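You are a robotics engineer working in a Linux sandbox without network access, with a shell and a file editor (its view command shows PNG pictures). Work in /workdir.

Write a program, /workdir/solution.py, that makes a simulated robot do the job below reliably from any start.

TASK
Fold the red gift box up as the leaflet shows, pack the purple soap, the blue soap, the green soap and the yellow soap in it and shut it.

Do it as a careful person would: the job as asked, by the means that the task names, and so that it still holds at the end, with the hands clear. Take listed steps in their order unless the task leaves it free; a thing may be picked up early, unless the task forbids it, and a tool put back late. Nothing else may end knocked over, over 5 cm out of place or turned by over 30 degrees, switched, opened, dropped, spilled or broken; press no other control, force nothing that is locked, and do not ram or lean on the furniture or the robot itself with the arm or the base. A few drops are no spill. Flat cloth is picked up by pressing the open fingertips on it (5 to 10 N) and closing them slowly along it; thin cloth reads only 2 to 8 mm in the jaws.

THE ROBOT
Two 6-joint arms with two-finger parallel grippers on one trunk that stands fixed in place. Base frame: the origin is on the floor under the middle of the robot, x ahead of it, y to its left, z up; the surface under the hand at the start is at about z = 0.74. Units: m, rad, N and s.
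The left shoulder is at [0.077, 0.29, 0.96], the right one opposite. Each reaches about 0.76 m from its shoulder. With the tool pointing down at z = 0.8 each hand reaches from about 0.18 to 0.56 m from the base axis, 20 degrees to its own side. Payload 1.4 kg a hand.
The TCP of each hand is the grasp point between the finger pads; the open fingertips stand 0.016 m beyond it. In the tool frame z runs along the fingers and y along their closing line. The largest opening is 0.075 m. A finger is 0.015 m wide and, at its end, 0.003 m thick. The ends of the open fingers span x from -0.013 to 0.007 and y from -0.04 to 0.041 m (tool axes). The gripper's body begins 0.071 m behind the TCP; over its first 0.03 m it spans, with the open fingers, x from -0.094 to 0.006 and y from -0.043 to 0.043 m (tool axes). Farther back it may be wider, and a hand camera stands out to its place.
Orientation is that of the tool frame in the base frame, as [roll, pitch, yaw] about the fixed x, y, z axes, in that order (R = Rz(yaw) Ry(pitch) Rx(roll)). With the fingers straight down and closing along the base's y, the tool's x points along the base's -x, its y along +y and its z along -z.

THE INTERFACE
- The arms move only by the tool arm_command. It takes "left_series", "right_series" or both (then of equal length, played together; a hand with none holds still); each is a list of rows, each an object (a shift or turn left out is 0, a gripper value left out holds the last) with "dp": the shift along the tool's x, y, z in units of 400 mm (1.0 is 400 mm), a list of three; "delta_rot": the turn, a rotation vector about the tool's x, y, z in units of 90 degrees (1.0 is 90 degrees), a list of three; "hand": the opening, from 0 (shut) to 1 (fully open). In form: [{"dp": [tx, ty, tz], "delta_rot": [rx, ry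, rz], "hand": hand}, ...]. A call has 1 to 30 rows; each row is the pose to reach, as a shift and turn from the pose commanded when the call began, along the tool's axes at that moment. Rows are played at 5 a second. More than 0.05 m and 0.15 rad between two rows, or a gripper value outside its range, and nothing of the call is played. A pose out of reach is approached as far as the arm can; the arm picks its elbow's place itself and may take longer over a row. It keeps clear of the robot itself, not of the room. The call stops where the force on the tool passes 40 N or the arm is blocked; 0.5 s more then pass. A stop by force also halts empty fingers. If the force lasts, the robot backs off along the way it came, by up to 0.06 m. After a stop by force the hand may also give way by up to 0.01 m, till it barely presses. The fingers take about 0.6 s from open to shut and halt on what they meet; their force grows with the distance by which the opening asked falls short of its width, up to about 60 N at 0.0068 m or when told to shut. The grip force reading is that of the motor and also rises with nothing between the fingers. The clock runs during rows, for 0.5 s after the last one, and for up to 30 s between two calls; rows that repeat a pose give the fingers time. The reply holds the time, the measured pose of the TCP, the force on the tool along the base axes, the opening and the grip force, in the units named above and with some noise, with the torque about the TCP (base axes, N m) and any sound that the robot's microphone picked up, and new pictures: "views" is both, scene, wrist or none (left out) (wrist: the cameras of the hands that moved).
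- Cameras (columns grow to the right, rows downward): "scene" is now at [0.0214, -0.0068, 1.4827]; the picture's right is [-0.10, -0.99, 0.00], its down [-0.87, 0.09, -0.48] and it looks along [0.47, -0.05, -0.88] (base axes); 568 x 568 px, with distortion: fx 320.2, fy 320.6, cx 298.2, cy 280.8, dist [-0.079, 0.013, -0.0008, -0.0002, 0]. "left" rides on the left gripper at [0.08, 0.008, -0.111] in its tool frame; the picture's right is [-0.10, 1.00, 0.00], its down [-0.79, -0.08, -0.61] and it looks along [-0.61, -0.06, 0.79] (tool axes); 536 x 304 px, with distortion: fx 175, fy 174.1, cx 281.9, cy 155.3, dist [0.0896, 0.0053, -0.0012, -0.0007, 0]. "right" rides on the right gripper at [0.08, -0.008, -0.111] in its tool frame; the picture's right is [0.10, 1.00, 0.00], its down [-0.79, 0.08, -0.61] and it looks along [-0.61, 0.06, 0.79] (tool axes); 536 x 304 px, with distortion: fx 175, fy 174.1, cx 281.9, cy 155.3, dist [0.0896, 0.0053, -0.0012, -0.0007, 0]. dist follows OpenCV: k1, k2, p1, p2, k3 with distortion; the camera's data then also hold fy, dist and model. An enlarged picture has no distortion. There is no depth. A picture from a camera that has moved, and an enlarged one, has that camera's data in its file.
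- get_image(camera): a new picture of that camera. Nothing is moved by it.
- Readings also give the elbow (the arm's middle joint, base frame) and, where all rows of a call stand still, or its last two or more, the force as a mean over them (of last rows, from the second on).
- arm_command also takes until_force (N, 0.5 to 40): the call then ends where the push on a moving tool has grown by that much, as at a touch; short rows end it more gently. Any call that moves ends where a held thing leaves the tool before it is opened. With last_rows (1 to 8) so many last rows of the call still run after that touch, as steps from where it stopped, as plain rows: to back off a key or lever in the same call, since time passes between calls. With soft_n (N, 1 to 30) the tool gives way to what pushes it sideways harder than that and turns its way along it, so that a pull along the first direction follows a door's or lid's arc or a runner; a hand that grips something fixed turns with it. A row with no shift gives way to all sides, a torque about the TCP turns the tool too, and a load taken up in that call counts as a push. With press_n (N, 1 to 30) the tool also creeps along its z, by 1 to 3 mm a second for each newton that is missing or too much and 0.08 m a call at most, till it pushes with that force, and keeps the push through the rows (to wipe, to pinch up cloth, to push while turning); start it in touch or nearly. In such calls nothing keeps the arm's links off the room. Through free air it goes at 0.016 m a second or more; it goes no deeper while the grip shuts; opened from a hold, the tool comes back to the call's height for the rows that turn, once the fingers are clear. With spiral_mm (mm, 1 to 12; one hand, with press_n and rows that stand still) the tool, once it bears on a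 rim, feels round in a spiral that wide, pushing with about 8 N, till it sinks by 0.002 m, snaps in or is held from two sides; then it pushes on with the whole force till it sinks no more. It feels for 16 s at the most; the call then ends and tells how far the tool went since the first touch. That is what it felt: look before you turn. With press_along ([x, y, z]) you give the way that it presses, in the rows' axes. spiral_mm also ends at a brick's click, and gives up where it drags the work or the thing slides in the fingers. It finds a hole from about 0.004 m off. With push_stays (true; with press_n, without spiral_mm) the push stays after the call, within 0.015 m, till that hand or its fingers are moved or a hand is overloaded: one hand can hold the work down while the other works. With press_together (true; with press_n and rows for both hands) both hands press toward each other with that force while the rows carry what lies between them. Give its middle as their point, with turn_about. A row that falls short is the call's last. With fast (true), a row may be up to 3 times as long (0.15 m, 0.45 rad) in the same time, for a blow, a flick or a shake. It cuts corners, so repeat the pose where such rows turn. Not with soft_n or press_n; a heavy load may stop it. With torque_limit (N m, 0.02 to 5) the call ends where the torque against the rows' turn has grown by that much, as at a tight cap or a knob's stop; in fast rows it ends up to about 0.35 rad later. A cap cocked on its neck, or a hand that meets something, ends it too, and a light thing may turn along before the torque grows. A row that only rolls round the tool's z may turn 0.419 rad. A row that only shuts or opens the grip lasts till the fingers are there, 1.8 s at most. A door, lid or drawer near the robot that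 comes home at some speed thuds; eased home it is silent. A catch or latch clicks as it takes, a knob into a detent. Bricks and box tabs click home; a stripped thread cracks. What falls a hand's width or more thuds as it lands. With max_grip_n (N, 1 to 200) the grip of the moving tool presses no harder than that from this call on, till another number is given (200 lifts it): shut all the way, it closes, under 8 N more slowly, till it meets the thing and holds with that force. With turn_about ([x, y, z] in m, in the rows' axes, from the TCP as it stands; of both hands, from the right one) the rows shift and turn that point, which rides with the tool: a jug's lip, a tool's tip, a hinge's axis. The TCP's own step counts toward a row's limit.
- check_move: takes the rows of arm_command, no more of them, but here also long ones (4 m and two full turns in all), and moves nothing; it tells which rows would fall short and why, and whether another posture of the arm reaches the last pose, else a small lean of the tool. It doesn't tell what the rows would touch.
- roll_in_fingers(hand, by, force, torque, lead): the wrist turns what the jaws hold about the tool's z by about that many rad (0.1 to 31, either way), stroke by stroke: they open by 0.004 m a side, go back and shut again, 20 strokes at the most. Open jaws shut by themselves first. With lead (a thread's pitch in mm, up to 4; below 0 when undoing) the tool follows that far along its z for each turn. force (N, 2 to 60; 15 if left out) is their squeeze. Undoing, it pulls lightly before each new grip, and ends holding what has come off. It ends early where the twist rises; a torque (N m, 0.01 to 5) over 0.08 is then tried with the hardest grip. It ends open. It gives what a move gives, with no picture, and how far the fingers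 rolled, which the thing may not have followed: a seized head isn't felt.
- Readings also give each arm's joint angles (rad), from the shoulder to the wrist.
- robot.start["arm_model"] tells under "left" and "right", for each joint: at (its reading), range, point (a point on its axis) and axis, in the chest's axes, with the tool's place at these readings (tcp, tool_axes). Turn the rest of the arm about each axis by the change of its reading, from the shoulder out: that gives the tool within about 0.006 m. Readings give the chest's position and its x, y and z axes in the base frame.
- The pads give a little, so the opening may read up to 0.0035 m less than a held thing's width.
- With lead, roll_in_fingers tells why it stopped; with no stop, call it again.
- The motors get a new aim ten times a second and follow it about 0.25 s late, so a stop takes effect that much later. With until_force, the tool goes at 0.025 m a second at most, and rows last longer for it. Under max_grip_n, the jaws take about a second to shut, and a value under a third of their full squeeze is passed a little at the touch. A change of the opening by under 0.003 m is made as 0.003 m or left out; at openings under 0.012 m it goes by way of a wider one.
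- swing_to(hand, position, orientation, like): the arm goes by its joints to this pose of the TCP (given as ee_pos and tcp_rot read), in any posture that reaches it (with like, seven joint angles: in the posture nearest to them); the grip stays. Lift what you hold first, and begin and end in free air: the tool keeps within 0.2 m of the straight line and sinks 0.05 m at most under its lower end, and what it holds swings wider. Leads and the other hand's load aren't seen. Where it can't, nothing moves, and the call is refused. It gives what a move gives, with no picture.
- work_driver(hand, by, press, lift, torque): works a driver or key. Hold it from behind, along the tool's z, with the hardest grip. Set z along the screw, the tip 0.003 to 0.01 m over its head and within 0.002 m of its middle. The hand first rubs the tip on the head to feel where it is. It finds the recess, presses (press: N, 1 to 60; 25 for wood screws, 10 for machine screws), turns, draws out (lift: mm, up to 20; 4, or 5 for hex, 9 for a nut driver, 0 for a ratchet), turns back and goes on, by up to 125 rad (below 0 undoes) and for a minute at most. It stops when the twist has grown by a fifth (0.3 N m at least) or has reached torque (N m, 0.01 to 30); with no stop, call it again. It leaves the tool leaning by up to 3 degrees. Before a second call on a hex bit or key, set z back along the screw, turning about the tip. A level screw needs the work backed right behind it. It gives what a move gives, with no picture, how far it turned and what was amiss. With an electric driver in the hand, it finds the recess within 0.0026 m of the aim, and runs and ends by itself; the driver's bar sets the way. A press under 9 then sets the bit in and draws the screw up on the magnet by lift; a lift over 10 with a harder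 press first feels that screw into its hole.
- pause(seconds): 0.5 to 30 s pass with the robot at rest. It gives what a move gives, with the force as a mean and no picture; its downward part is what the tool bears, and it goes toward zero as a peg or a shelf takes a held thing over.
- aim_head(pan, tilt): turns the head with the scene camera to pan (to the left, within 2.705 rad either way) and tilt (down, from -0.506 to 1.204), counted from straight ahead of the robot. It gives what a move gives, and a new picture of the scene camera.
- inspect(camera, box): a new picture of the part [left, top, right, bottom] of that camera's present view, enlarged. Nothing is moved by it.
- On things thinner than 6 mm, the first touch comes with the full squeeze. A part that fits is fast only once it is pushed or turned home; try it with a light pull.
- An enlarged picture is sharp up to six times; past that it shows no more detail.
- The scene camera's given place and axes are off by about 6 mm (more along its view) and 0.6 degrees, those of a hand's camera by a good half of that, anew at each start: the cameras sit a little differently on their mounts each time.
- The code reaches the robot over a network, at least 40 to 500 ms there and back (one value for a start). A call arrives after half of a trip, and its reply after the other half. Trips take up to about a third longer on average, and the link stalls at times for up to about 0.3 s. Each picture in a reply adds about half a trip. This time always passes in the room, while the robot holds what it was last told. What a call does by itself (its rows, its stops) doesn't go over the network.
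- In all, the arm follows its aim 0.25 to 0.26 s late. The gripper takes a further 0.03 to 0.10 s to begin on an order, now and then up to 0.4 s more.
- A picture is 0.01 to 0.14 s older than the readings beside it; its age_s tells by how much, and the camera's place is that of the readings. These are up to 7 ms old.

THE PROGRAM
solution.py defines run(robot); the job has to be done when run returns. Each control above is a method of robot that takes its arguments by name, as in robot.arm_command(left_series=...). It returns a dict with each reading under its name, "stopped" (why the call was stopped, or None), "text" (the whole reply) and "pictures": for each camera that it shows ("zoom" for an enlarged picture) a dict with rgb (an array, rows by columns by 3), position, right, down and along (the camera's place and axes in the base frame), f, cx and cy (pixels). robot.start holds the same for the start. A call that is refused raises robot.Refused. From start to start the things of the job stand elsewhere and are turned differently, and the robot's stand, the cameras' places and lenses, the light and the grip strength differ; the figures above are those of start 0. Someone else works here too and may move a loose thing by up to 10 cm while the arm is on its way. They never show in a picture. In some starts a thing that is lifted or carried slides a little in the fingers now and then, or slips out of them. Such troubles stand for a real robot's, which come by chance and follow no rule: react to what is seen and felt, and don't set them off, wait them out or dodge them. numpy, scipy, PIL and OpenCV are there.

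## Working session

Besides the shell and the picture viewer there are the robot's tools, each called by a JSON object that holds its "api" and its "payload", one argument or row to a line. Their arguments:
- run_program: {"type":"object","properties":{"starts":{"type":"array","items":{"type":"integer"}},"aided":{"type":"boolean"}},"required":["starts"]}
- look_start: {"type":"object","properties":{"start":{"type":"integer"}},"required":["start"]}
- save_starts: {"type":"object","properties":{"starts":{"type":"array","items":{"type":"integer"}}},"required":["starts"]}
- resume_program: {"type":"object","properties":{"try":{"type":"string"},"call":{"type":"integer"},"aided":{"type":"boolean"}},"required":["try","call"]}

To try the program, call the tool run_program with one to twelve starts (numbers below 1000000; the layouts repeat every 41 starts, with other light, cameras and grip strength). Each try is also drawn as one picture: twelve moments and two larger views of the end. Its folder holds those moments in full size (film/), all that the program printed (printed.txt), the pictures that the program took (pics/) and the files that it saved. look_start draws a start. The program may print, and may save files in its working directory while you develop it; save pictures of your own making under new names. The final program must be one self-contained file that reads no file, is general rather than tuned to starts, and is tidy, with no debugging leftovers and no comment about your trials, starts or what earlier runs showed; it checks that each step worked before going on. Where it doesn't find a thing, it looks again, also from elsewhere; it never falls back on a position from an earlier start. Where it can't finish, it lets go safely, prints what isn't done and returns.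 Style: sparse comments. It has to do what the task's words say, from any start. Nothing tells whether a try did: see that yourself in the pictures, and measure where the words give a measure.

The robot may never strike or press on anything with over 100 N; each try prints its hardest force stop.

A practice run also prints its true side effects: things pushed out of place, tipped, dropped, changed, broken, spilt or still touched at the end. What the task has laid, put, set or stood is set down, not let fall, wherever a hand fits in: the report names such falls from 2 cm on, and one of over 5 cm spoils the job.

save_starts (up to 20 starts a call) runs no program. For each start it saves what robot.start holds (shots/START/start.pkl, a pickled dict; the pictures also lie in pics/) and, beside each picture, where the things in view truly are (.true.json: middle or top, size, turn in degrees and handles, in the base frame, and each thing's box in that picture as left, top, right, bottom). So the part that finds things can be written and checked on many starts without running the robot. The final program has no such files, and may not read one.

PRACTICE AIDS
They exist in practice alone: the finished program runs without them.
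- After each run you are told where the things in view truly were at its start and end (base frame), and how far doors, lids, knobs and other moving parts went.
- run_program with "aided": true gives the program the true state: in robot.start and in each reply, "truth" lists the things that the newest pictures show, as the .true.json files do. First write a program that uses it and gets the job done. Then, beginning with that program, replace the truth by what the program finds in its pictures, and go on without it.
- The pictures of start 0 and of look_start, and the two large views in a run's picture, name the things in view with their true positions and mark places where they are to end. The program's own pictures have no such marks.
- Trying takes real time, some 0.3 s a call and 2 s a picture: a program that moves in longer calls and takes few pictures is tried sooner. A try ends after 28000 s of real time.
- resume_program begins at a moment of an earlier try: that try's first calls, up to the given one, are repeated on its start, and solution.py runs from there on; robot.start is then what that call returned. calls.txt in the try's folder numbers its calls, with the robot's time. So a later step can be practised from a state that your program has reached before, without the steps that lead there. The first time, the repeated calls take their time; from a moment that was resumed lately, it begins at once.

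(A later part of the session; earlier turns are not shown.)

```bash
cd /workdir && ls src dev && wc -l src/* && cat src/h_strokes.py
```

```text
dev:
S.py
ck.py
dry.py
ed.py
edge_stats.py
fake.py
harness.py
helper_stats.py
j.sh
jobs.py
lay.pkl
lay.py
lg.sh
mont.py
moved.py
obs.py
prise.py
prise2.py
prise_stats.py
probe.pkl
rl.sh
sides.py
soaplog.sh
stub.py
t20.py
t21.py
t22.py
t23.py
t24.py
t25.py
t30.py
t31.py
t32.py
t33.py
t34.py
t40.py
t41.py
t50.py
t51.py
t52.py
t53.py
t54.py
t55.py
t56.py
t57.py
t58.py
t59.py
t60.py
t61.py
t62.py
t63.py
t64.py
t65.py
t66.py
t67.py
t68.py
t69.py
t70.py
t71.py
t72.py
t73.py
t80.py
top.py
tows.py
tries.py
v1.py
v2.py
v3.py
v4.py
v5.py
v6.py
x_arms.py
x_front.py
x_full.py
x_lab.py
x_one.py
x_press.py
x_roll.py
x_run.py
x_seat.py
x_shut.py
x_shut2.py
x_sides.py
x_sync.py

src:
a_math.py
b_arm.py
c_box.py
d_room.py
e_camera.py
f_see.py
g_rig.py
h_strokes.py
i_plan.py
j_eyes.py
k_fold.py
l_soap.py
m_main.py
    96 src/a_math.py
   153 src/b_arm.py
    91 src/c_box.py
   113 src/d_room.py
   113 src/e_camera.py
   295 src/f_see.py
   185 src/g_rig.py
   563 src/h_strokes.py
   128 src/i_plan.py
   170 src/j_eyes.py
   294 src/k_fold.py
   344 src/l_soap.py
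    96 src/m_main.py
  2641 total
# Strokes are laid out for a box at HOME, each for many ways of holding the hand at once.
LEVEL, EVERY_WAY = EX + EY, EX + EY + UP


class Path:
    def __init__(self, liking, line=0):
        self.liking, self.line = liking, line + 0 * liking
        self.poses, self.loads, self.openings, self.boxes = [], [], [], []
        self.marks, self.steered, self.grips = {}, {}, {}

    def add(self, T, opening, box, force=(0, 0, 0), at=None, mark=None, times=1, steer=None, grip=None):
        """A pose, with the force that the hand is to exert there at the given point.
        Along the axes given by steer, the force is then adjusted till the hand is there."""
        tip = T[:, :3, 3]
        force = force + 0 * tip
        if grip:
            self.grips[len(self.poses)] = grip
        self.poses += [T] * times
        self.loads += [np.c_[force, np.cross((tip if at is None else at) - tip, force)]] * times
        self.openings += [opening] * times
        self.boxes += [box] * times
        if mark:
            self.marks[len(self.poses)] = mark
        if steer is not None:
            self.steered[len(self.poses)] = steer

    def row_of(self, wanted):
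        return next((row for row, mark in self.marks.items() if mark == wanted), None)

    def attitudes(self):
        return self.poses[:, len(self.boxes) // 2, :3, :3]

    def stack(self):
        self.poses, self.loads = np.stack(self.poses, 1), np.stack(self.loads, 1)
        self.openings = np.array(self.openings)
        return self

    def finish(self, moving, most, rng, allowed=True):
        """Drops the ways in which the hand would run into the table or the box."""
        self.stack()
        self.spare = np.where(allowed, 99.0, -1.0) + 0 * self.liking
        for i in spaced(len(self.boxes), 12):
            left = self.spare > 0
            P = hand_spheres(self.poses[left, i], self.openings[i])
            spare = off_things(P, [TOP] + self.boxes[i].blocks(moving), True) / MM
            self.spare[left] = np.minimum(self.spare[left], spare * 3)
        keep = rng.permutation(np.flatnonzero(self.spare > 0))[:most]
        for name in ("poses", "loads", "spare", "liking", "line"):
            setattr(self, name, getattr(self, name)[keep])
        self.keys = key_steps(self.poses[:20], self.loads[:20]) if len(keep) else []
        return self


def spaced(n, most):
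    return np.unique(np.linspace(0, n - 1, most).round().astype(int))


def key_steps(poses, loads):
    """The few steps that differ most from each other."""
    look = np.concatenate([poses[..., :3, 3], poses[..., :3, 2] * 0.2, poses[..., :3, 0] * 0.1, loads[..., :3] * 0.003], -1)
    unlike = np.linalg.norm(look[:, :, None] - look[:, None], axis=-1).mean(0)
    keys = list(np.unravel_index(np.argmax(unlike), unlike.shape))
    while len(keys) < 6 and unlike[keys].min(0).max() > 0.025:
        keys.append(np.argmax(unlike[keys].min(0)))
    return keys


class Job:
    """What one hand does to some panels while the other holds the box, and how they should stand after it."""

    def __init__(self, work, helper, moving, after):
        self.work, self.helper, self.moving, self.after = work, helper, moving, after
        latch = work.row_of("latch")
        self.keys = np.unique([*work.keys, *helper.keys, *((latch, latch + 1) if latch else ())]).astype(int)
        self.corners = np.concatenate([work.boxes[i].corners() for i in spaced(len(work.boxes), 8)])


def leaning(rng, count, most):
    way, yaw = rng.uniform(0, 2 * np.pi, (2, count))
    lean = most * DEG * np.sqrt(rng.uniform(0, 1, count))
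    return frame(np.c_[np.sin(lean) * np.cos(way), np.sin(lean) * np.sin(way), -np.cos(lean)],
                 np.c_[np.cos(yaw), np.sin(yaw), 0 * yaw])


def lean_of(R):
    return np.arccos(np.clip(-R[..., 2, 2], -1, 1)) / DEG


def astride(out, lean, tilt, flip):
    """A hand whose jaws close across a crease: its axes, the way to its outer finger, the way down its pads
    and the offset from the lowest corner of the fingertips to their middle."""
    lean = (lean + 0 * tilt)[:, None] * DEG
    down, across = -(UP * np.cos(lean) + out * np.sin(lean)), out * np.cos(lean) - UP * np.sin(lean)
    R = frame(down, flip[:, None] * np.cross(UP, out)) @ turn(tilt[:, None] * DEG * EY)
    return R, across, down, -down * 0.007 * np.abs(np.sin(tilt * DEG))[:, None]


def finger_edges():
    up = np.arange(0, 67, 3.0)
    thick = np.interp(up, [0, 15, 30, 48, 66], [3, 6, 12, 20, 27])
    straight, slanted = 7 + up / 33, -7 - np.interp(up, [0, 15, 30, 66], [0, 14, 29, 62])
    return MM * np.concatenate([np.c_[x, y * thick, -up] for x, y in ((straight, 0), (straight, 1), (slanted, 0), (slanted, 0.8))])


ONE_FINGER = finger_edges()
SHUT_FINGERS = np.r_[ONE_FINGER, ONE_FINGER * [1, -1, 1]]


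def against(box, name, T, points):
    """Brings the hand along the panel's normal until it touches the outer face. Returns poses and contacts."""
    F, (middle, half) = box.frames[name], EXTENT[name]
    local = inv(F) @ T
    P = points @ np.swapaxes(local[:, :3, :3], 1, 2) + local[:, None, :3, 3]
    height = np.where((np.abs(P[..., :2] - middle[:2, 3]) < half[:2]).all(-1), P[..., 2], P[..., 2] - 0.03)
    contact = P[np.arange(len(P)), np.argmax(height, 1)]
    depth = contact[:, 2:] + HALF_CARD
    return shifted(T, -depth * F[:3, 2]), apply(F, contact - depth * UP)


def resting(points, R):
    """Poses in which the lowest corner of the shut fingertips just touches these points."""
    return pose(points + UP * (np.abs(R[:, 2, :2]) @ [0.007, 0.003])[:, None], R)


def pin(work, low, high, press, rng, across=EX, steepest=55):
    """Shut fingertips that hold the card on the table against the other hand's push.
    At a latch, they go to the top of the front wall in between."""
    latch, count = work.row_of("latch"), len(work.boxes)
    R = leaning(rng, 8000 if latch else 1600, 55 if latch else steepest)
    spot = np.c_[rng.uniform(low, high, (len(R), 2)) * MM, np.full(len(R), TABLE + 2 * HALF_CARD)]
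    T = resting(spot, R)
    path = Path(-lean_of(R) / 20, spot @ across)
    felt = work.row_of("table") or min(work.steered)
    end = -np.sign(R[:, :1, 2]) * rng.uniform(0.05, 0.082, (len(R), 1))
    for i, (box, push) in enumerate(zip(work.boxes, work.loads[..., :3].sum(0) / max(1, len(work.loads)) * LEVEL)):
        if latch and i in (latch, latch + 1):
            height, force = (51.5, 22) if i == latch else (74, 0)
            path.add(resting(box.point(0, -84, height) + end * EX, R), 0, box, -force * UP)
            continue
        first, last = (0, count) if not latch else (0, latch) if i < latch else (latch + 2, count)
        early = min(i - first, 1.7 * (last - 1 - i))
        height, force = np.interp(early, [0, 1, 2, 3], [0.04, 0.012, 0.003, 0]), np.interp(early, [2, 3, 5], [0, 5, press])
        force = min(force, np.interp(i, [felt - 1, felt + 2], [6, press]))
        path.add(shifted(T, height * UP), 0, box, -force * UP - push * max(0, 1 - 6 / (np.linalg.norm(push) + 1e-6)),
                 mark="press" if i == felt + 2 else None)
    if not latch:
        return path.finish((), 450, rng)
    crosswise, slope = np.abs(R[:, 1, 0]), -R[:, 2, 0] * np.sign(R[:, 1, 0])
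    path.liking += 6 * (crosswise - 1) - 8 * np.abs(slope)
    return path.finish((), 900, rng, (crosswise > 0.45) & (-0.2 < slope) & (slope < 0.4))


TILTS = (-40, -30, -20, -10, 0, 10, 20, 30, 40)


def seat(path, T, opening, box, out, at, squeeze, feels):
    """Brings the outer fingertip down beside a panel, feels for the table, and slides it against the edge."""
    outside = shifted(T, 0.011 * out)
    path.add(shifted(outside, 0.04 * UP + 0.004 * out), opening, box, times=1 if path.poses else 3)
    path.add(shifted(outside, 0.017 * UP), opening, box)
    path.add(shifted(outside, 0.01 * UP), opening, box, steer=EVERY_WAY)
    for force in feels:
        path.add(outside, opening, box, -force * UP, at, "table", 2)
    for down, inward in ((5, 0.5), (4, 1), (3, 1.1)):
        path.add(T, opening, box, -down * UP * bool(feels) - inward * squeeze * out, at)


def prise(path, box, names, edge_on_panel, out, tilt, flip):
    """A flat panel is too stiff for friction alone. So the inner fingertip bears on the card beside it,
    the jaws squeeze its edge, and the hand rolls it up."""
    edge = apply(box.but(dict.fromkeys(names, 0)).frames[names[-1]], edge_on_panel)
    shares, goal, heel = ([1], 27, 0.018) if len(names) == 1 else ([0, 0.57, 0.43], 57, 0.023)
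    path.liking -= np.interp(np.abs(tilt), [10, 20, 30, 40], [0, 1, 3, 5])
    span = edge_on_panel[0, 0] + heel
    heel = edge - span * out + 2 * HALF_CARD * UP

    def held(outer, lean, opening):
        R, across, _, rise = astride(out, lean, tilt, flip)
        return pose(outer - across * opening / 2 + rise, R)

    def row(T, opening, X, on_heel, on_edge, **more):
        down = on_heel + on_edge
        path.add(T, opening, X, -down * UP - 9 * out, heel + (edge - heel) * on_edge / down, **more)

    seat(path, held(edge, 7, span), span, box, out, edge, 8, (4, 13))
    row(held(edge, 4.8, span), span, box, 3, 4)
    row(held(edge, 2.6, span), span, box, 7, 4, mark="press")
    row(held(edge, 2.6, span), span, box, 17, 3, mark="press")
    row(held(edge, 2.6, span), span - 0.012, box, 17, 3, mark="press", times=10, grip=18)
    for angle in (0.5, 3, *range(7, goal + 1, 5)):
        X = box.but(zip(names, angle * np.array(shares)))
        outer = apply(X.frames[names[-1]], edge_on_panel)
        line = (outer - heel)[0]
        T = held(outer, -np.arctan2(line[2], line @ out) / DEG, np.linalg.norm(line))
        row(T, span - 0.012 - 0.008 * (angle > 32), X, 19, -min(6, angle / 2.5) * shares[-1] ** 0.5,
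            mark="press" if angle in (12, 32) else None)
    T = held(edge + UP * 0.02 + 0.004 * out, -8, span + 0.006)
    path.add(T, span + 0.007, X, times=2, grip=200)
    path.add(shifted(T, 0.015 * UP + 0.004 * out), span + 0.007, box)


def lever(box, names, length, angles, moment, leans, alongs, rng, finish):
    """The outer pad, pressed against a panel's free edge, lifts it by friction and folds it over."""
    name, out = names[-1], np.cross(box.frames[names[0]][:3, 1], UP)
    flip, which, tilt, along = every((1, -1), range(len(leans)), TILTS, alongs)
    first, last = np.array(leans, float)[which.astype(int)].T
    edge_on_panel = MM * np.c_[length + 0 * along, along, -1.5 + 0 * along]
    line = apply(box.frames[name], edge_on_panel) @ np.cross(UP, out)
    path = Path(-np.abs(first - 12) / 6 - np.abs(tilt) / 14 - np.abs(along - np.mean(alongs)) / 40, line)
    if apply(box.frames[name], edge_on_panel[0])[2] < TABLE + 0.007:
        prise(path, box, names, edge_on_panel, out, tilt, flip)
    start, top = sum(angles[0]), max(sum(angles[-1]), 100)
    squeeze, steps = np.interp(start, [0, 7, 40], [9, 7, 2]), []
    for state in angles:
        X, angle = box.but(zip(names, state)), sum(state)
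        F = X.frames[name]
        R, across, down, rise = astride(out, first + (last - first) * max(0, angle - 60) / (top - 60), tilt, flip)
        opening = np.interp(angle, [30, 80], [0.05, 0.03])
        edge = apply(F, edge_on_panel)
        if not steps:
            below = min(0.014, edge[0, 2] - TABLE)
        depth = np.interp(angle - start, [25, 60], [below, 0.012]) if start > 3 else below
        on_edge = (across @ F[:3, 0] > 0)[:, None]
        tip = edge + depth * np.where(on_edge, down, -F[:3, 0])
        at = np.where(on_edge, edge, tip)
        push = moment(angle) / ((at - F[:3, 3]) @ F[:3, :1]) * min(1, (angle - start) / (14 + 0.5 * start))
        force = push * F[:3, 2] - np.interp(angle - start, [20, 60], [squeeze, 1 if start > 3 else 6]) * F[:3, 0]
        steps.append((pose(tip - across * opening / 2 + rise, R), opening, X, force, at))
    T, opening, X, _, at = steps[0]
    seat(path, T, opening, X, out, at, squeeze, (4, 13) if start < 3 else (5,) if below < 0.014 else ())
    for down in (2, 0.6):
        path.add(T, opening, X, -down * UP - 1.1 * squeeze * out, at)
    check = start < 30
    for state, step in zip(angles[1:], steps[1:]):
        if check and sum(state) >= start + 21:
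            path.add(*step, "held", steer=UP)
            check = False
        elif sum(state) > start + 30 and start > 3:
            path.add(*step, "deepest" if state is angles[-1] else None, steer=EVERY_WAY)
        else:
            path.add(*step)
    for T, opening, X, _, _ in steps[::-1][:finish]:
        path.add(T, opening, X)
    path.add(shifted(T, 0.025 * UP + 0.008 * out), opening, X)
    path.add(shifted(T, 0.045 * UP + 0.012 * out), opening, X, times=3)
    return path.finish(names, 250, rng)


def rising(start, goal):
    start = start if start >= 9 else 7
    early = [start + a for a in (0, 2, 5, 9, 15, 21, 28, 35) if start + a < goal and (start < 30 or a % 15 == 0)]
    return [(a,) for a in early + [a for a in (55, 70, 85, 100, 114, 127, 138, 148, 162) if early[-1] + 5 < a < goal - 5] + [goal]]


LEANS = (15, 0), (8, 0), (8, -10)


def fold_side(box, name, rng):
    def moment(angle):
        return np.interp(angle, [25, 60, 130, 138, 146, 155], [0.26, 0.13, 0.2, 0.36, 0.55, 0.62])

    work = lever(box, [name], 48.2, rising(box.angles[name], 157), moment, LEANS, (-35, 0, 35), rng, 7)
    after = {name: 86, "front ear" + name[-1]: -32, "back ear" + name[-1]: -32}
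    return Job(work, pin(work, (-40, -55), (40, 55), 17, rng, box.frames[name][:3, 1]), [name], after)


def fold_wing(box, name, rng):
    def moment(angle):
        return np.interp(angle, [25, 60, 160, 172], [0.22, 0.12, 0.2, 0.35])

    alongs = np.sign(FLAT[name][1, 1]) * np.array([-8, 14, 36])
    work = lever(box, [name], 40, rising(box.angles[name], 172), moment, LEANS, alongs, rng, 7)
    return Job(work, pin(work, (-45, 190), (45, 275), 17, rng, box.frames[name][:3, 1], 46), [name], {name: 96})
< truncated lines 389-428 >
...he outer finger.
        way = [(*row[:4], opening, row[5]) for row, opening in zip(way[6:], (37, 33, 30, 27, 23))]
        for share in np.linspace(0, 1, 5):
            X = box.but({"front": now[0] + (85 - now[0]) * share})
            R, across, down, rise = astride(-EY, 0.8 * (88 - X.angles["front"]), tilt, flip)
            at = apply(X.frames["front"], MM * np.c_[48 + 0 * along, along, -1.5 + 0 * along])
            T = pose(at + 0.009 * down - across * 0.02 + rise, R)
            if not share:
                path.add(shifted(T, 0.04 * UP - 0.02 * EY), 0.05, X, times=3)
                path.add(shifted(T, 0.012 * UP - 0.006 * EY), 0.05, X, times=2, steer=EVERY_WAY)
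            path.add(T, 0.04, X, 2.5 * share * X.frames["front"][:3, 2], at)
    for *state, reach, opening, push in way:
        state = np.maximum(state, now)
        X, opening = box.but(zip(names, state)), opening * MM
        F = X.frames["inner"]
        R, across, _, rise = astride(-EY, lean * np.interp(sum(state[1:]), [90, 140], [1, 0]), tilt, flip)
        T = pose(apply(F, MM * np.c_[reach + 0 * along, along, 0 * along]) + across * opening / 2 + rise, R)
        inward = np.c_[np.ones(len(R)), -np.sign(dot(R[..., 1], across)), np.ones(len(R))]
        T, at = against(X, "inner", T, (ONE_FINGER + EY * opening / 2) * inward[:, None])
        if not path.poses:
            path.add(shifted(T, 0.04 * UP - 0.02 * EY), opening, X, times=3)
            path.add(shifted(T, -0.008 * EY - 0.016 * F[:3, 2]), opening, X, times=2, steer=EVERY_WAY)
        firm = sum(state) > 180
        pull = np.interp(sum(state), [110, 140, 190, 215], [0, 1, 1, 0])
        path.add(T, opening, X, push * F[:3, 2] + pull * F[:3, 0], at, "held" if 180 < sum(state) < 200 else None,
                 1 + firm, EY + UP if firm else None)
    X = box.but(zip(names, (90, 90, 90)))
    for opening, height in ((20, 15), (15.5, 15), (12.1, 15)):
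        T = pose(X.point(0, opening / 2 - 88, height) + along[:, None] * MM * F[:3, 1] + rise, R)
        path.add(T, opening * MM, X, times=2)
    path.add(T, opening * MM, X, -3 * UP, mark="latch", times=5)
    path.add(T, opening * MM, X, -3 * UP, times=7)
    path.add(T, 0.034, X, times=3)
    for height in (0.02, 0.045, 0.065, 0.065, 0.065):
        path.add(shifted(T, height * UP), 0.034, X)
    work = path.finish(names + ["front ear+", "front ear-"], 250, rng)
    helper = pin(work, (-65, 10), (65, 70), 17, rng, 0 * EX)
    return Job(work, helper, names, LATCHED)


def sweep(box, name, middle, swing):
    """The steps of shut fingers round an ear, and for which ways of holding them only their tips will touch it.
    Until the sides are locked, the touch has to be low down."""
    front = name.startswith("front")
    goal, height = (145, -0.01) if front else (176, 0.004)
    start, steps, sure = box.angles[name], [], True
    for share in np.linspace(0, 1, 15):
        angle = start + (goal - start) * share
        X = box.but({name: angle})
        F, R = X.frames[name], turn(swing * (share - 0.5)) @ middle
        axes = F[:3, :3] * [1, np.sign(F[2, 1]), 1]
        along, up, ahead = np.moveaxis(SHUT_FINGERS @ np.swapaxes(R, 1, 2) @ axes, -1, 0)
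        tips = (SHUT_FINGERS[:, 2] > -0.022) & (up < 0.012)
        lead = np.where(tips, ahead, -1).max(1, keepdims=True)
        weight = tips * np.exp((ahead - lead) / 0.003)
        radius = 0.039 - (weight * along).sum(1, keepdims=True) / weight.sum(1, keepdims=True)
        overhang = (-0.05 if front and angle < 50 else 0.55) * np.maximum(up - 0.007, 0)
        sure &= ~(~tips & (along + radius < 0.066) & (up + height < 0.029) & (ahead > lead + overhang)).any(1)
        T = pose(F[:3, 3] + np.c_[radius, height + 0 * lead, -HALF_CARD - lead] @ axes.T, R)
        push = np.interp(angle, [130, 175], [1.8, 3.4]) * min(1, (angle - start) / 20)
        steps.append((T, 0, X, push * F[:3, 2], F[:3, 3] + axes @ [0.039, height, -HALF_CARD]))
    return steps, sure


def fold_ear(box, name, rng):
    front, ways = name.startswith("front"), []
    for batch in range(14 if front else 3):
        middle = leaning(rng, 2500, 50)
        swing = rng.normal(0, [0.2, 0.2, 0.7], (len(middle), 3)) * (rng.uniform(size=(len(middle), 1)) < 0.7)
        sure = sweep(box, name, middle, swing)[1]
        ways.append((middle[sure], swing[sure]))
    middle, swing = map(np.concatenate, zip(*ways))
    steps = sweep(box, name, middle, swing)[0]
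    path = Path(-np.linalg.norm(swing, axis=1) - lean_of(middle) / 25)
    outside = shifted(steps[0][0], -0.009 * box.frames[name][:3, 2])
    for up in (0.05, 0.03, 0.012, 0.004, 0):
        path.add(shifted(outside, up * UP), 0, box, steer=None if up else EVERY_WAY)
    for i, step in enumerate(steps):
        path.add(*step, "deepest" if step is steps[-1] else None, steer=LEVEL if i > 6 and i % 2 == 0 else None)
    for (T, _, X, _, _), up in zip(steps[-2::-1], (0, 0, 0, 0.005, 0.02, 0.05)):
        path.add(shifted(T, up * UP), 0, X, times=3 if up == 0.05 else 1)
    work = path.finish([name], 250, rng)
    return Job(work, pin(work, (-65, -60), (65, 60), 12, rng, 0 * EX), [name], {name: 77 if front else 96})


def raise_lid(box, name, rng):
    """The outer pad lifts the lid by its flap and swings it up."""
    flip, first, tilt, along = every((1, -1), (32, 24), TILTS, (-30, 0, 30))
    path = Path((first - 32) / 4 - np.abs(tilt) / 14 - np.abs(along) / 30, -along * MM)
    back, lid = box.angles["back"], box.angles["lid"]
    start, steps = back + lid, []
    for gain in [g for g in (0, 4, 10, 18, 27, 36, 46, 57, 68, 79, 90) if g == 0 or start + g <= 94]:
        X = box.but({"back": back + 0.1 * gain, "lid": lid + 0.9 * gain})
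        F, angle = X.frames["lid"], start + gain
        R, across, down, rise = astride(EY, first + np.interp(angle, [60, 110], [0, -6]), tilt, flip)
        edge = apply(F, MM * np.c_[164.5 + 0 * along, along, -1.5 + 0 * along])
        depth = max(np.interp(angle, [30, 68], [-0.006, 0.025]), min(0.02, 0.2 * np.sin(start * DEG) - 0.006))
        on_edge = (across @ F[:3, 0] > 0)[:, None]
        tip = edge + depth * np.where(on_edge, down, -F[:3, 0])
        force = 1.2 * min(1, gain / 14) * F[:3, 2] - np.interp(angle, [30, 60], [5, 0]) * F[:3, 0]
        steps.append((pose(tip - across * 0.036 + rise, R), 0.072, X, force, np.where(on_edge, edge, tip)))
        if gain == 0:
            slide = down
    T, opening, X, force, at = steps[0]
    for up in (0.055, 0.03, 0.012, 0.004, 0):
        path.add(shifted(T, 0.01 * EY - up * slide), opening, X, steer=None if up else EVERY_WAY)
    for share in (0.2, 0.6, 1):
        path.add(T, opening, X, share * force, at)
    for step in steps[1:]:
        path.add(*step)
    for T, opening, X, _, _ in [s for s in steps[::-1] if s[2].angles["back"] + s[2].angles["lid"] > 33]:
        path.add(T, opening, X)
    path.add(shifted(T, 0.025 * EY + 0.02 * UP), opening, X)
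    path.add(shifted(T, 0.035 * EY + 0.06 * UP), opening, X, times=2)
    work = path.finish(["lid", "flap"], 250, rng)
    return Job(work, pin(work, (-50, -55), (50, 40), 18, rng, -EX), ["lid", "flap"], {"lid": 31, "back": 2})


def behind_lid(box, at, lean, tilt, along, flip):
    """Shut fingers whose tips touch the lid's outer face so far up it, and where they touch."""
    F, R = box.frames["lid"], astride(EY, lean, tilt, flip)[0]
    touch = apply(F, MM * np.c_[at + 0 * along, along, -1.5 + 0 * along])
    ends = SHUT_FINGERS[SHUT_FINGERS[:, 2] == 0] @ np.swapaxes(R, 1, 2)
    return pose(touch - (ends @ F[:3, 2]).max(1)[:, None] * F[:3, 2], R), touch


def get_under_lid(path, box, peak, *hand):
    """The fingertips lift the lid to a peak angle, so that its edge doesn't catch on the hand behind them."""
    back, start = box.angles["back"], box.angles["back"] + box.angles["lid"]
    T = behind_lid(box, 148, *hand)[0]
    path.add(shifted(T, 0.04 * EY), 0, box, times=3)
    for angle in np.linspace(start, max(peak, start), 7):
        X = box.but({"lid": angle - back})
        at = np.interp(angle, [55, 75, 104], [148, 122, 80])
        T, touch = behind_lid(X, at, *hand)
        path.add(T, 0, X, min(1, (angle - start) / 40) * 170 / at * X.frames["lid"][:3, 2], touch)


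def wedge(box, lean, tilt, along, flip):
    """Shut fingers whose tips have got under the back wall's top edge, and where they touch it."""
    R, across, _, rise = astride(EY, lean, tilt, flip)
    edge = apply(box.frames["back"], MM * np.c_[48 + 0 * along, along, -1.5 + 0 * along])
    depth = min(0.008, edge[0, 2] - TABLE - 0.0055)
    return pose(edge - depth * (EY + UP) + across * 0.003 + rise, R), edge


def raise_back(box, name, rng):
    """Shut fingers wedge under the raised lid and push the back wall up by its top edge."""
    flip, lean, tilt, along = every((1, -1), (56, 50), TILTS, (-40, -20, 0, 20, 40))
    path = Path((lean - 56) / 3 - np.abs(tilt) / 14 - np.abs(along) / 30, -along * MM)
    start, steps = box.angles["back"], []
    for gain in [g for g in (0, 3, 6, 10, 15, 22, 30, 39, 48, 56, 62) if g == 0 or start + g <= 66]:
        back = start + gain
        X = box.but({"back": back, "lid": max(74 - back, box.angles["lid"], 42)})
        T, at = wedge(X, lean, tilt, along, flip)
        push = np.interp(gain, [0, 10], [0.3, 1]) * np.interp(back, [25, 40, 60], [8, 5, 4])
        slope = np.interp(back, [5, 10, 16, 35, 60], [-15, 12, 38, 36, 15]) * DEG
        steps.append((T, 0, X, push * (UP * np.sin(slope) - EY * np.cos(slope)), at))
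    T, _, X, _, _ = steps[0]
    if start < 25:
        T = resting(T[:, :3, 3] * LEVEL + TABLE * UP, T[:, :3, :3])
    get_under_lid(path, box, 104, lean, tilt, along, flip)
    path.steered[len(path.poses)] = LEVEL
    path.add(shifted(T, 0.012 * EY + 0.05 * UP), 0, X)
    path.add(shifted(T, 0.025 * EY + 0.02 * UP), 0, X)
    path.add(shifted(T, 0.025 * EY + 0.004 * UP), 0, X, steer=EVERY_WAY)
    if start < 25:
        path.add(shifted(T, 0.02 * EY), 0, X, -4 * UP, mark="table", times=2)
    path.add(shifted(T, 0.018 * EY), 0, X)
    path.add(shifted(T, 0.008 * EY), 0, X)
    for step in steps:
        path.add(*step, "deepest" if step is steps[-1] else None, steer=EVERY_WAY if step is steps[-1] else None)
    for T, _, X, _, _ in [s for s in steps[::-1] if s[2].angles["back"] > 25] or steps:
        path.add(T, 0, X)
    for out, up in ((0.02, 0), (0.045, 0.01), (0.07, 0.03), (0.07, 0.03)):
        path.add(shifted(T, out * EY + up * UP), 0, X)
    work = path.finish(["lid", "back", "flap"], 250, rng)
    return Job(work, pin(work, (-55, -25), (55, 35), 17, rng, -EX), ["back", "lid"], {"back": 25, "lid": 42})


def shut_lid(box, name, rng):
    """One hand stands the back wall up by its top edge and slides on up the lid, bearing it down.
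    The other backs the front wall and then pushes the flap in behind it."""
    names = ["back", "lid", "flap"]
    flip, first, last, tilt, along = every((1, -1), (56, 48), (12, 26, 40), TILTS, (-20, 0, 20))
    work = Path((first - 56) / 4 - np.abs(last - 26) / 14 - np.abs(tilt) / 14 - np.abs(along) / 15)
    back, lid = min(box.angles["back"], 60), min(box.angles["lid"], 50)

    def bear(back, lid, at, push, pull=0.0, away=0, flap=box.angles["flap"], **more):
        """The fingertips so far up the lid, pushing against it and pulling along it."""
        X = box.but({"back": back, "lid": lid, "flap": flap})
        T, touch = behind_lid(X, at, first + (last - first) * np.clip((at - 15) / 75, 0, 1), tilt, along, flip)
        work.add(shifted(T, away * np.ones(3)), 0, X, X.frames["lid"][:3, :3] @ [pull, 0, push], touch, **more)

    if back + lid < 55:
        get_under_lid(work, box, 70, first, tilt, along, flip)
        for out, up in ((0.02, 0.07), (0.03, 0.04), (0.035, 0.022)):
            bear(back, lid, 3, 0, away=out * EY + up * UP)
    else:
        bear(back, lid, 3, 0, away=0.08 * EY + 0.012 * UP)
    bear(back, lid, 3, 0, away=0.04 * EY + 0.008 * UP)
    bear(back, lid, 3, 0, away=0.012 * EY, steer=EVERY_WAY)
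    for share, at in ((0, 3), (0.2, 3), (0.4, 3), (0.6, 3), (0.78, 4), (0.92, 6), (1, 9)):
        bear(back + (90 - back) * share, lid + 4 * share, at, 1 + 3.2 * share ** 0.5, share)
    # A crease that has been bent before gives sooner.
    soft = np.clip((lid - 15) / 28, 0, 1)
    for at, early, late in ((15, 0.4, 0.08), (22, 0.55, 0.13), (30, 0.7, 0.2), (40, 0.82, 0.28), (52, 0.92, 0.4),
                            (66, 0.97, 0.6), (82, 1, 0.8), (100, 1, 1)):
        push = min(4.5, (150 - 50 * soft) / at + 0.5)
        bear(90, lid + (69 - lid) * (late + (early - late) * soft), at, push, 0.6 * push)
    bear(90, 69, 100, 1.3, 1, mark="deepest", steer=EVERY_WAY)
    backing = len(work.poses)
    for push, flap in ((1.3, 60), (1.3, 60), (1.3, 60), (1.3, 60), (1.3, 60), (1.8, 80), (2.6, 100), (3, 110), (3, 110)):
        bear(90, 69, 100, push, push / 2, flap=flap)
    for lid, push in ((73, 5), (77, 6), (81, 6), (84, 6), (84, 5), (84, 4), (84, 4), (88, 5), (91, 7), (91, 9), (91, 9)):
        bear(90, lid, 100, push, 0.3 * push, flap=186 - lid)
    for away in (0, 0.01 * UP, 0.02 * EY + 0.05 * UP):
        bear(90, 90, 100, 0, away=away, flap=90)

    horn = leaning(rng, 8000, 48)
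    P = SHUT_FINGERS @ np.swapaxes(horn, 1, 2)
    P -= P[..., 2].min(1)[:, None, None] * UP
    lead = [np.where(np.abs(P[..., 2] - z) < 0.004, P[..., 1], -1).max(1) for z in (0.003, 0.02, 0.038)]
    horn = horn[np.all([(-0.25 < slope) & (slope < 0) for slope in np.diff(lead, axis=0) / 0.0175], 0)]
    stop = turn([25 * DEG, 0, 0]) @ horn
    helper = Path(-np.abs(np.arcsin(horn[:, 0, 2])) * 4)

    def guide(R, y, z, push=0.0, above=0):
        P = SHUT_FINGERS[SHUT_FINGERS[:, 2] == 0] @ np.swapaxes(R, 1, 2)
        tip = box.point(0, y, z) - np.c_[np.zeros(len(R)), P[..., 1].max(1), P[..., 2].min(1)]
        helper.add(pose(tip, R), 0, work.boxes[len(helper.poses)], push * EY, tip + above * MM * UP)

    for y, z in ((-115, 50), (-100, 34), (-90, 32)):
        guide(stop, y, z)
    while len(helper.poses) < backing:
        guide(stop, -88.5, 32, max(0, -0.7 * work.loads[len(helper.poses)][0, 1] - 0.5))
    guide(stop, -105, 36)
    guide(stop, -120, 58)
    for y, push in ((-122, 0), (-108, 0), (-95, 0), (-84, 1.5), (-72, 3.5), (-64, 5), (-64, 5)):
        guide(horn, y, 57, push, 15)
    for y, push in ((-67, 5), (-70, 5), (-73, 5), (-75, 3), (-85, 0), (-105, 0)):
        guide(horn, y, 57, push, 5)
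    while len(helper.poses) < len(work.poses):
        guide(horn, -120, 70)
    return Job(work.finish(names, 250, rng), helper.finish(["flap", "lid"], 350, rng), names,
               {"back": 87.5, "lid": 94, "flap": 86})


STAGES = [(fold_side, ("side+", "side-")), (fold_ear, ("front ear+", "front ear-")), (raise_front, ("front",)),
          (roll_front, ("inner",)), (fold_ear, ("back ear+", "back ear-")), (fold_wing, ("wing+", "wing-")),
          (fold_flap, ("flap",)), (raise_lid, ("lid",)), (raise_back, ("back",)), (shut_lid, ("shut",))]
```

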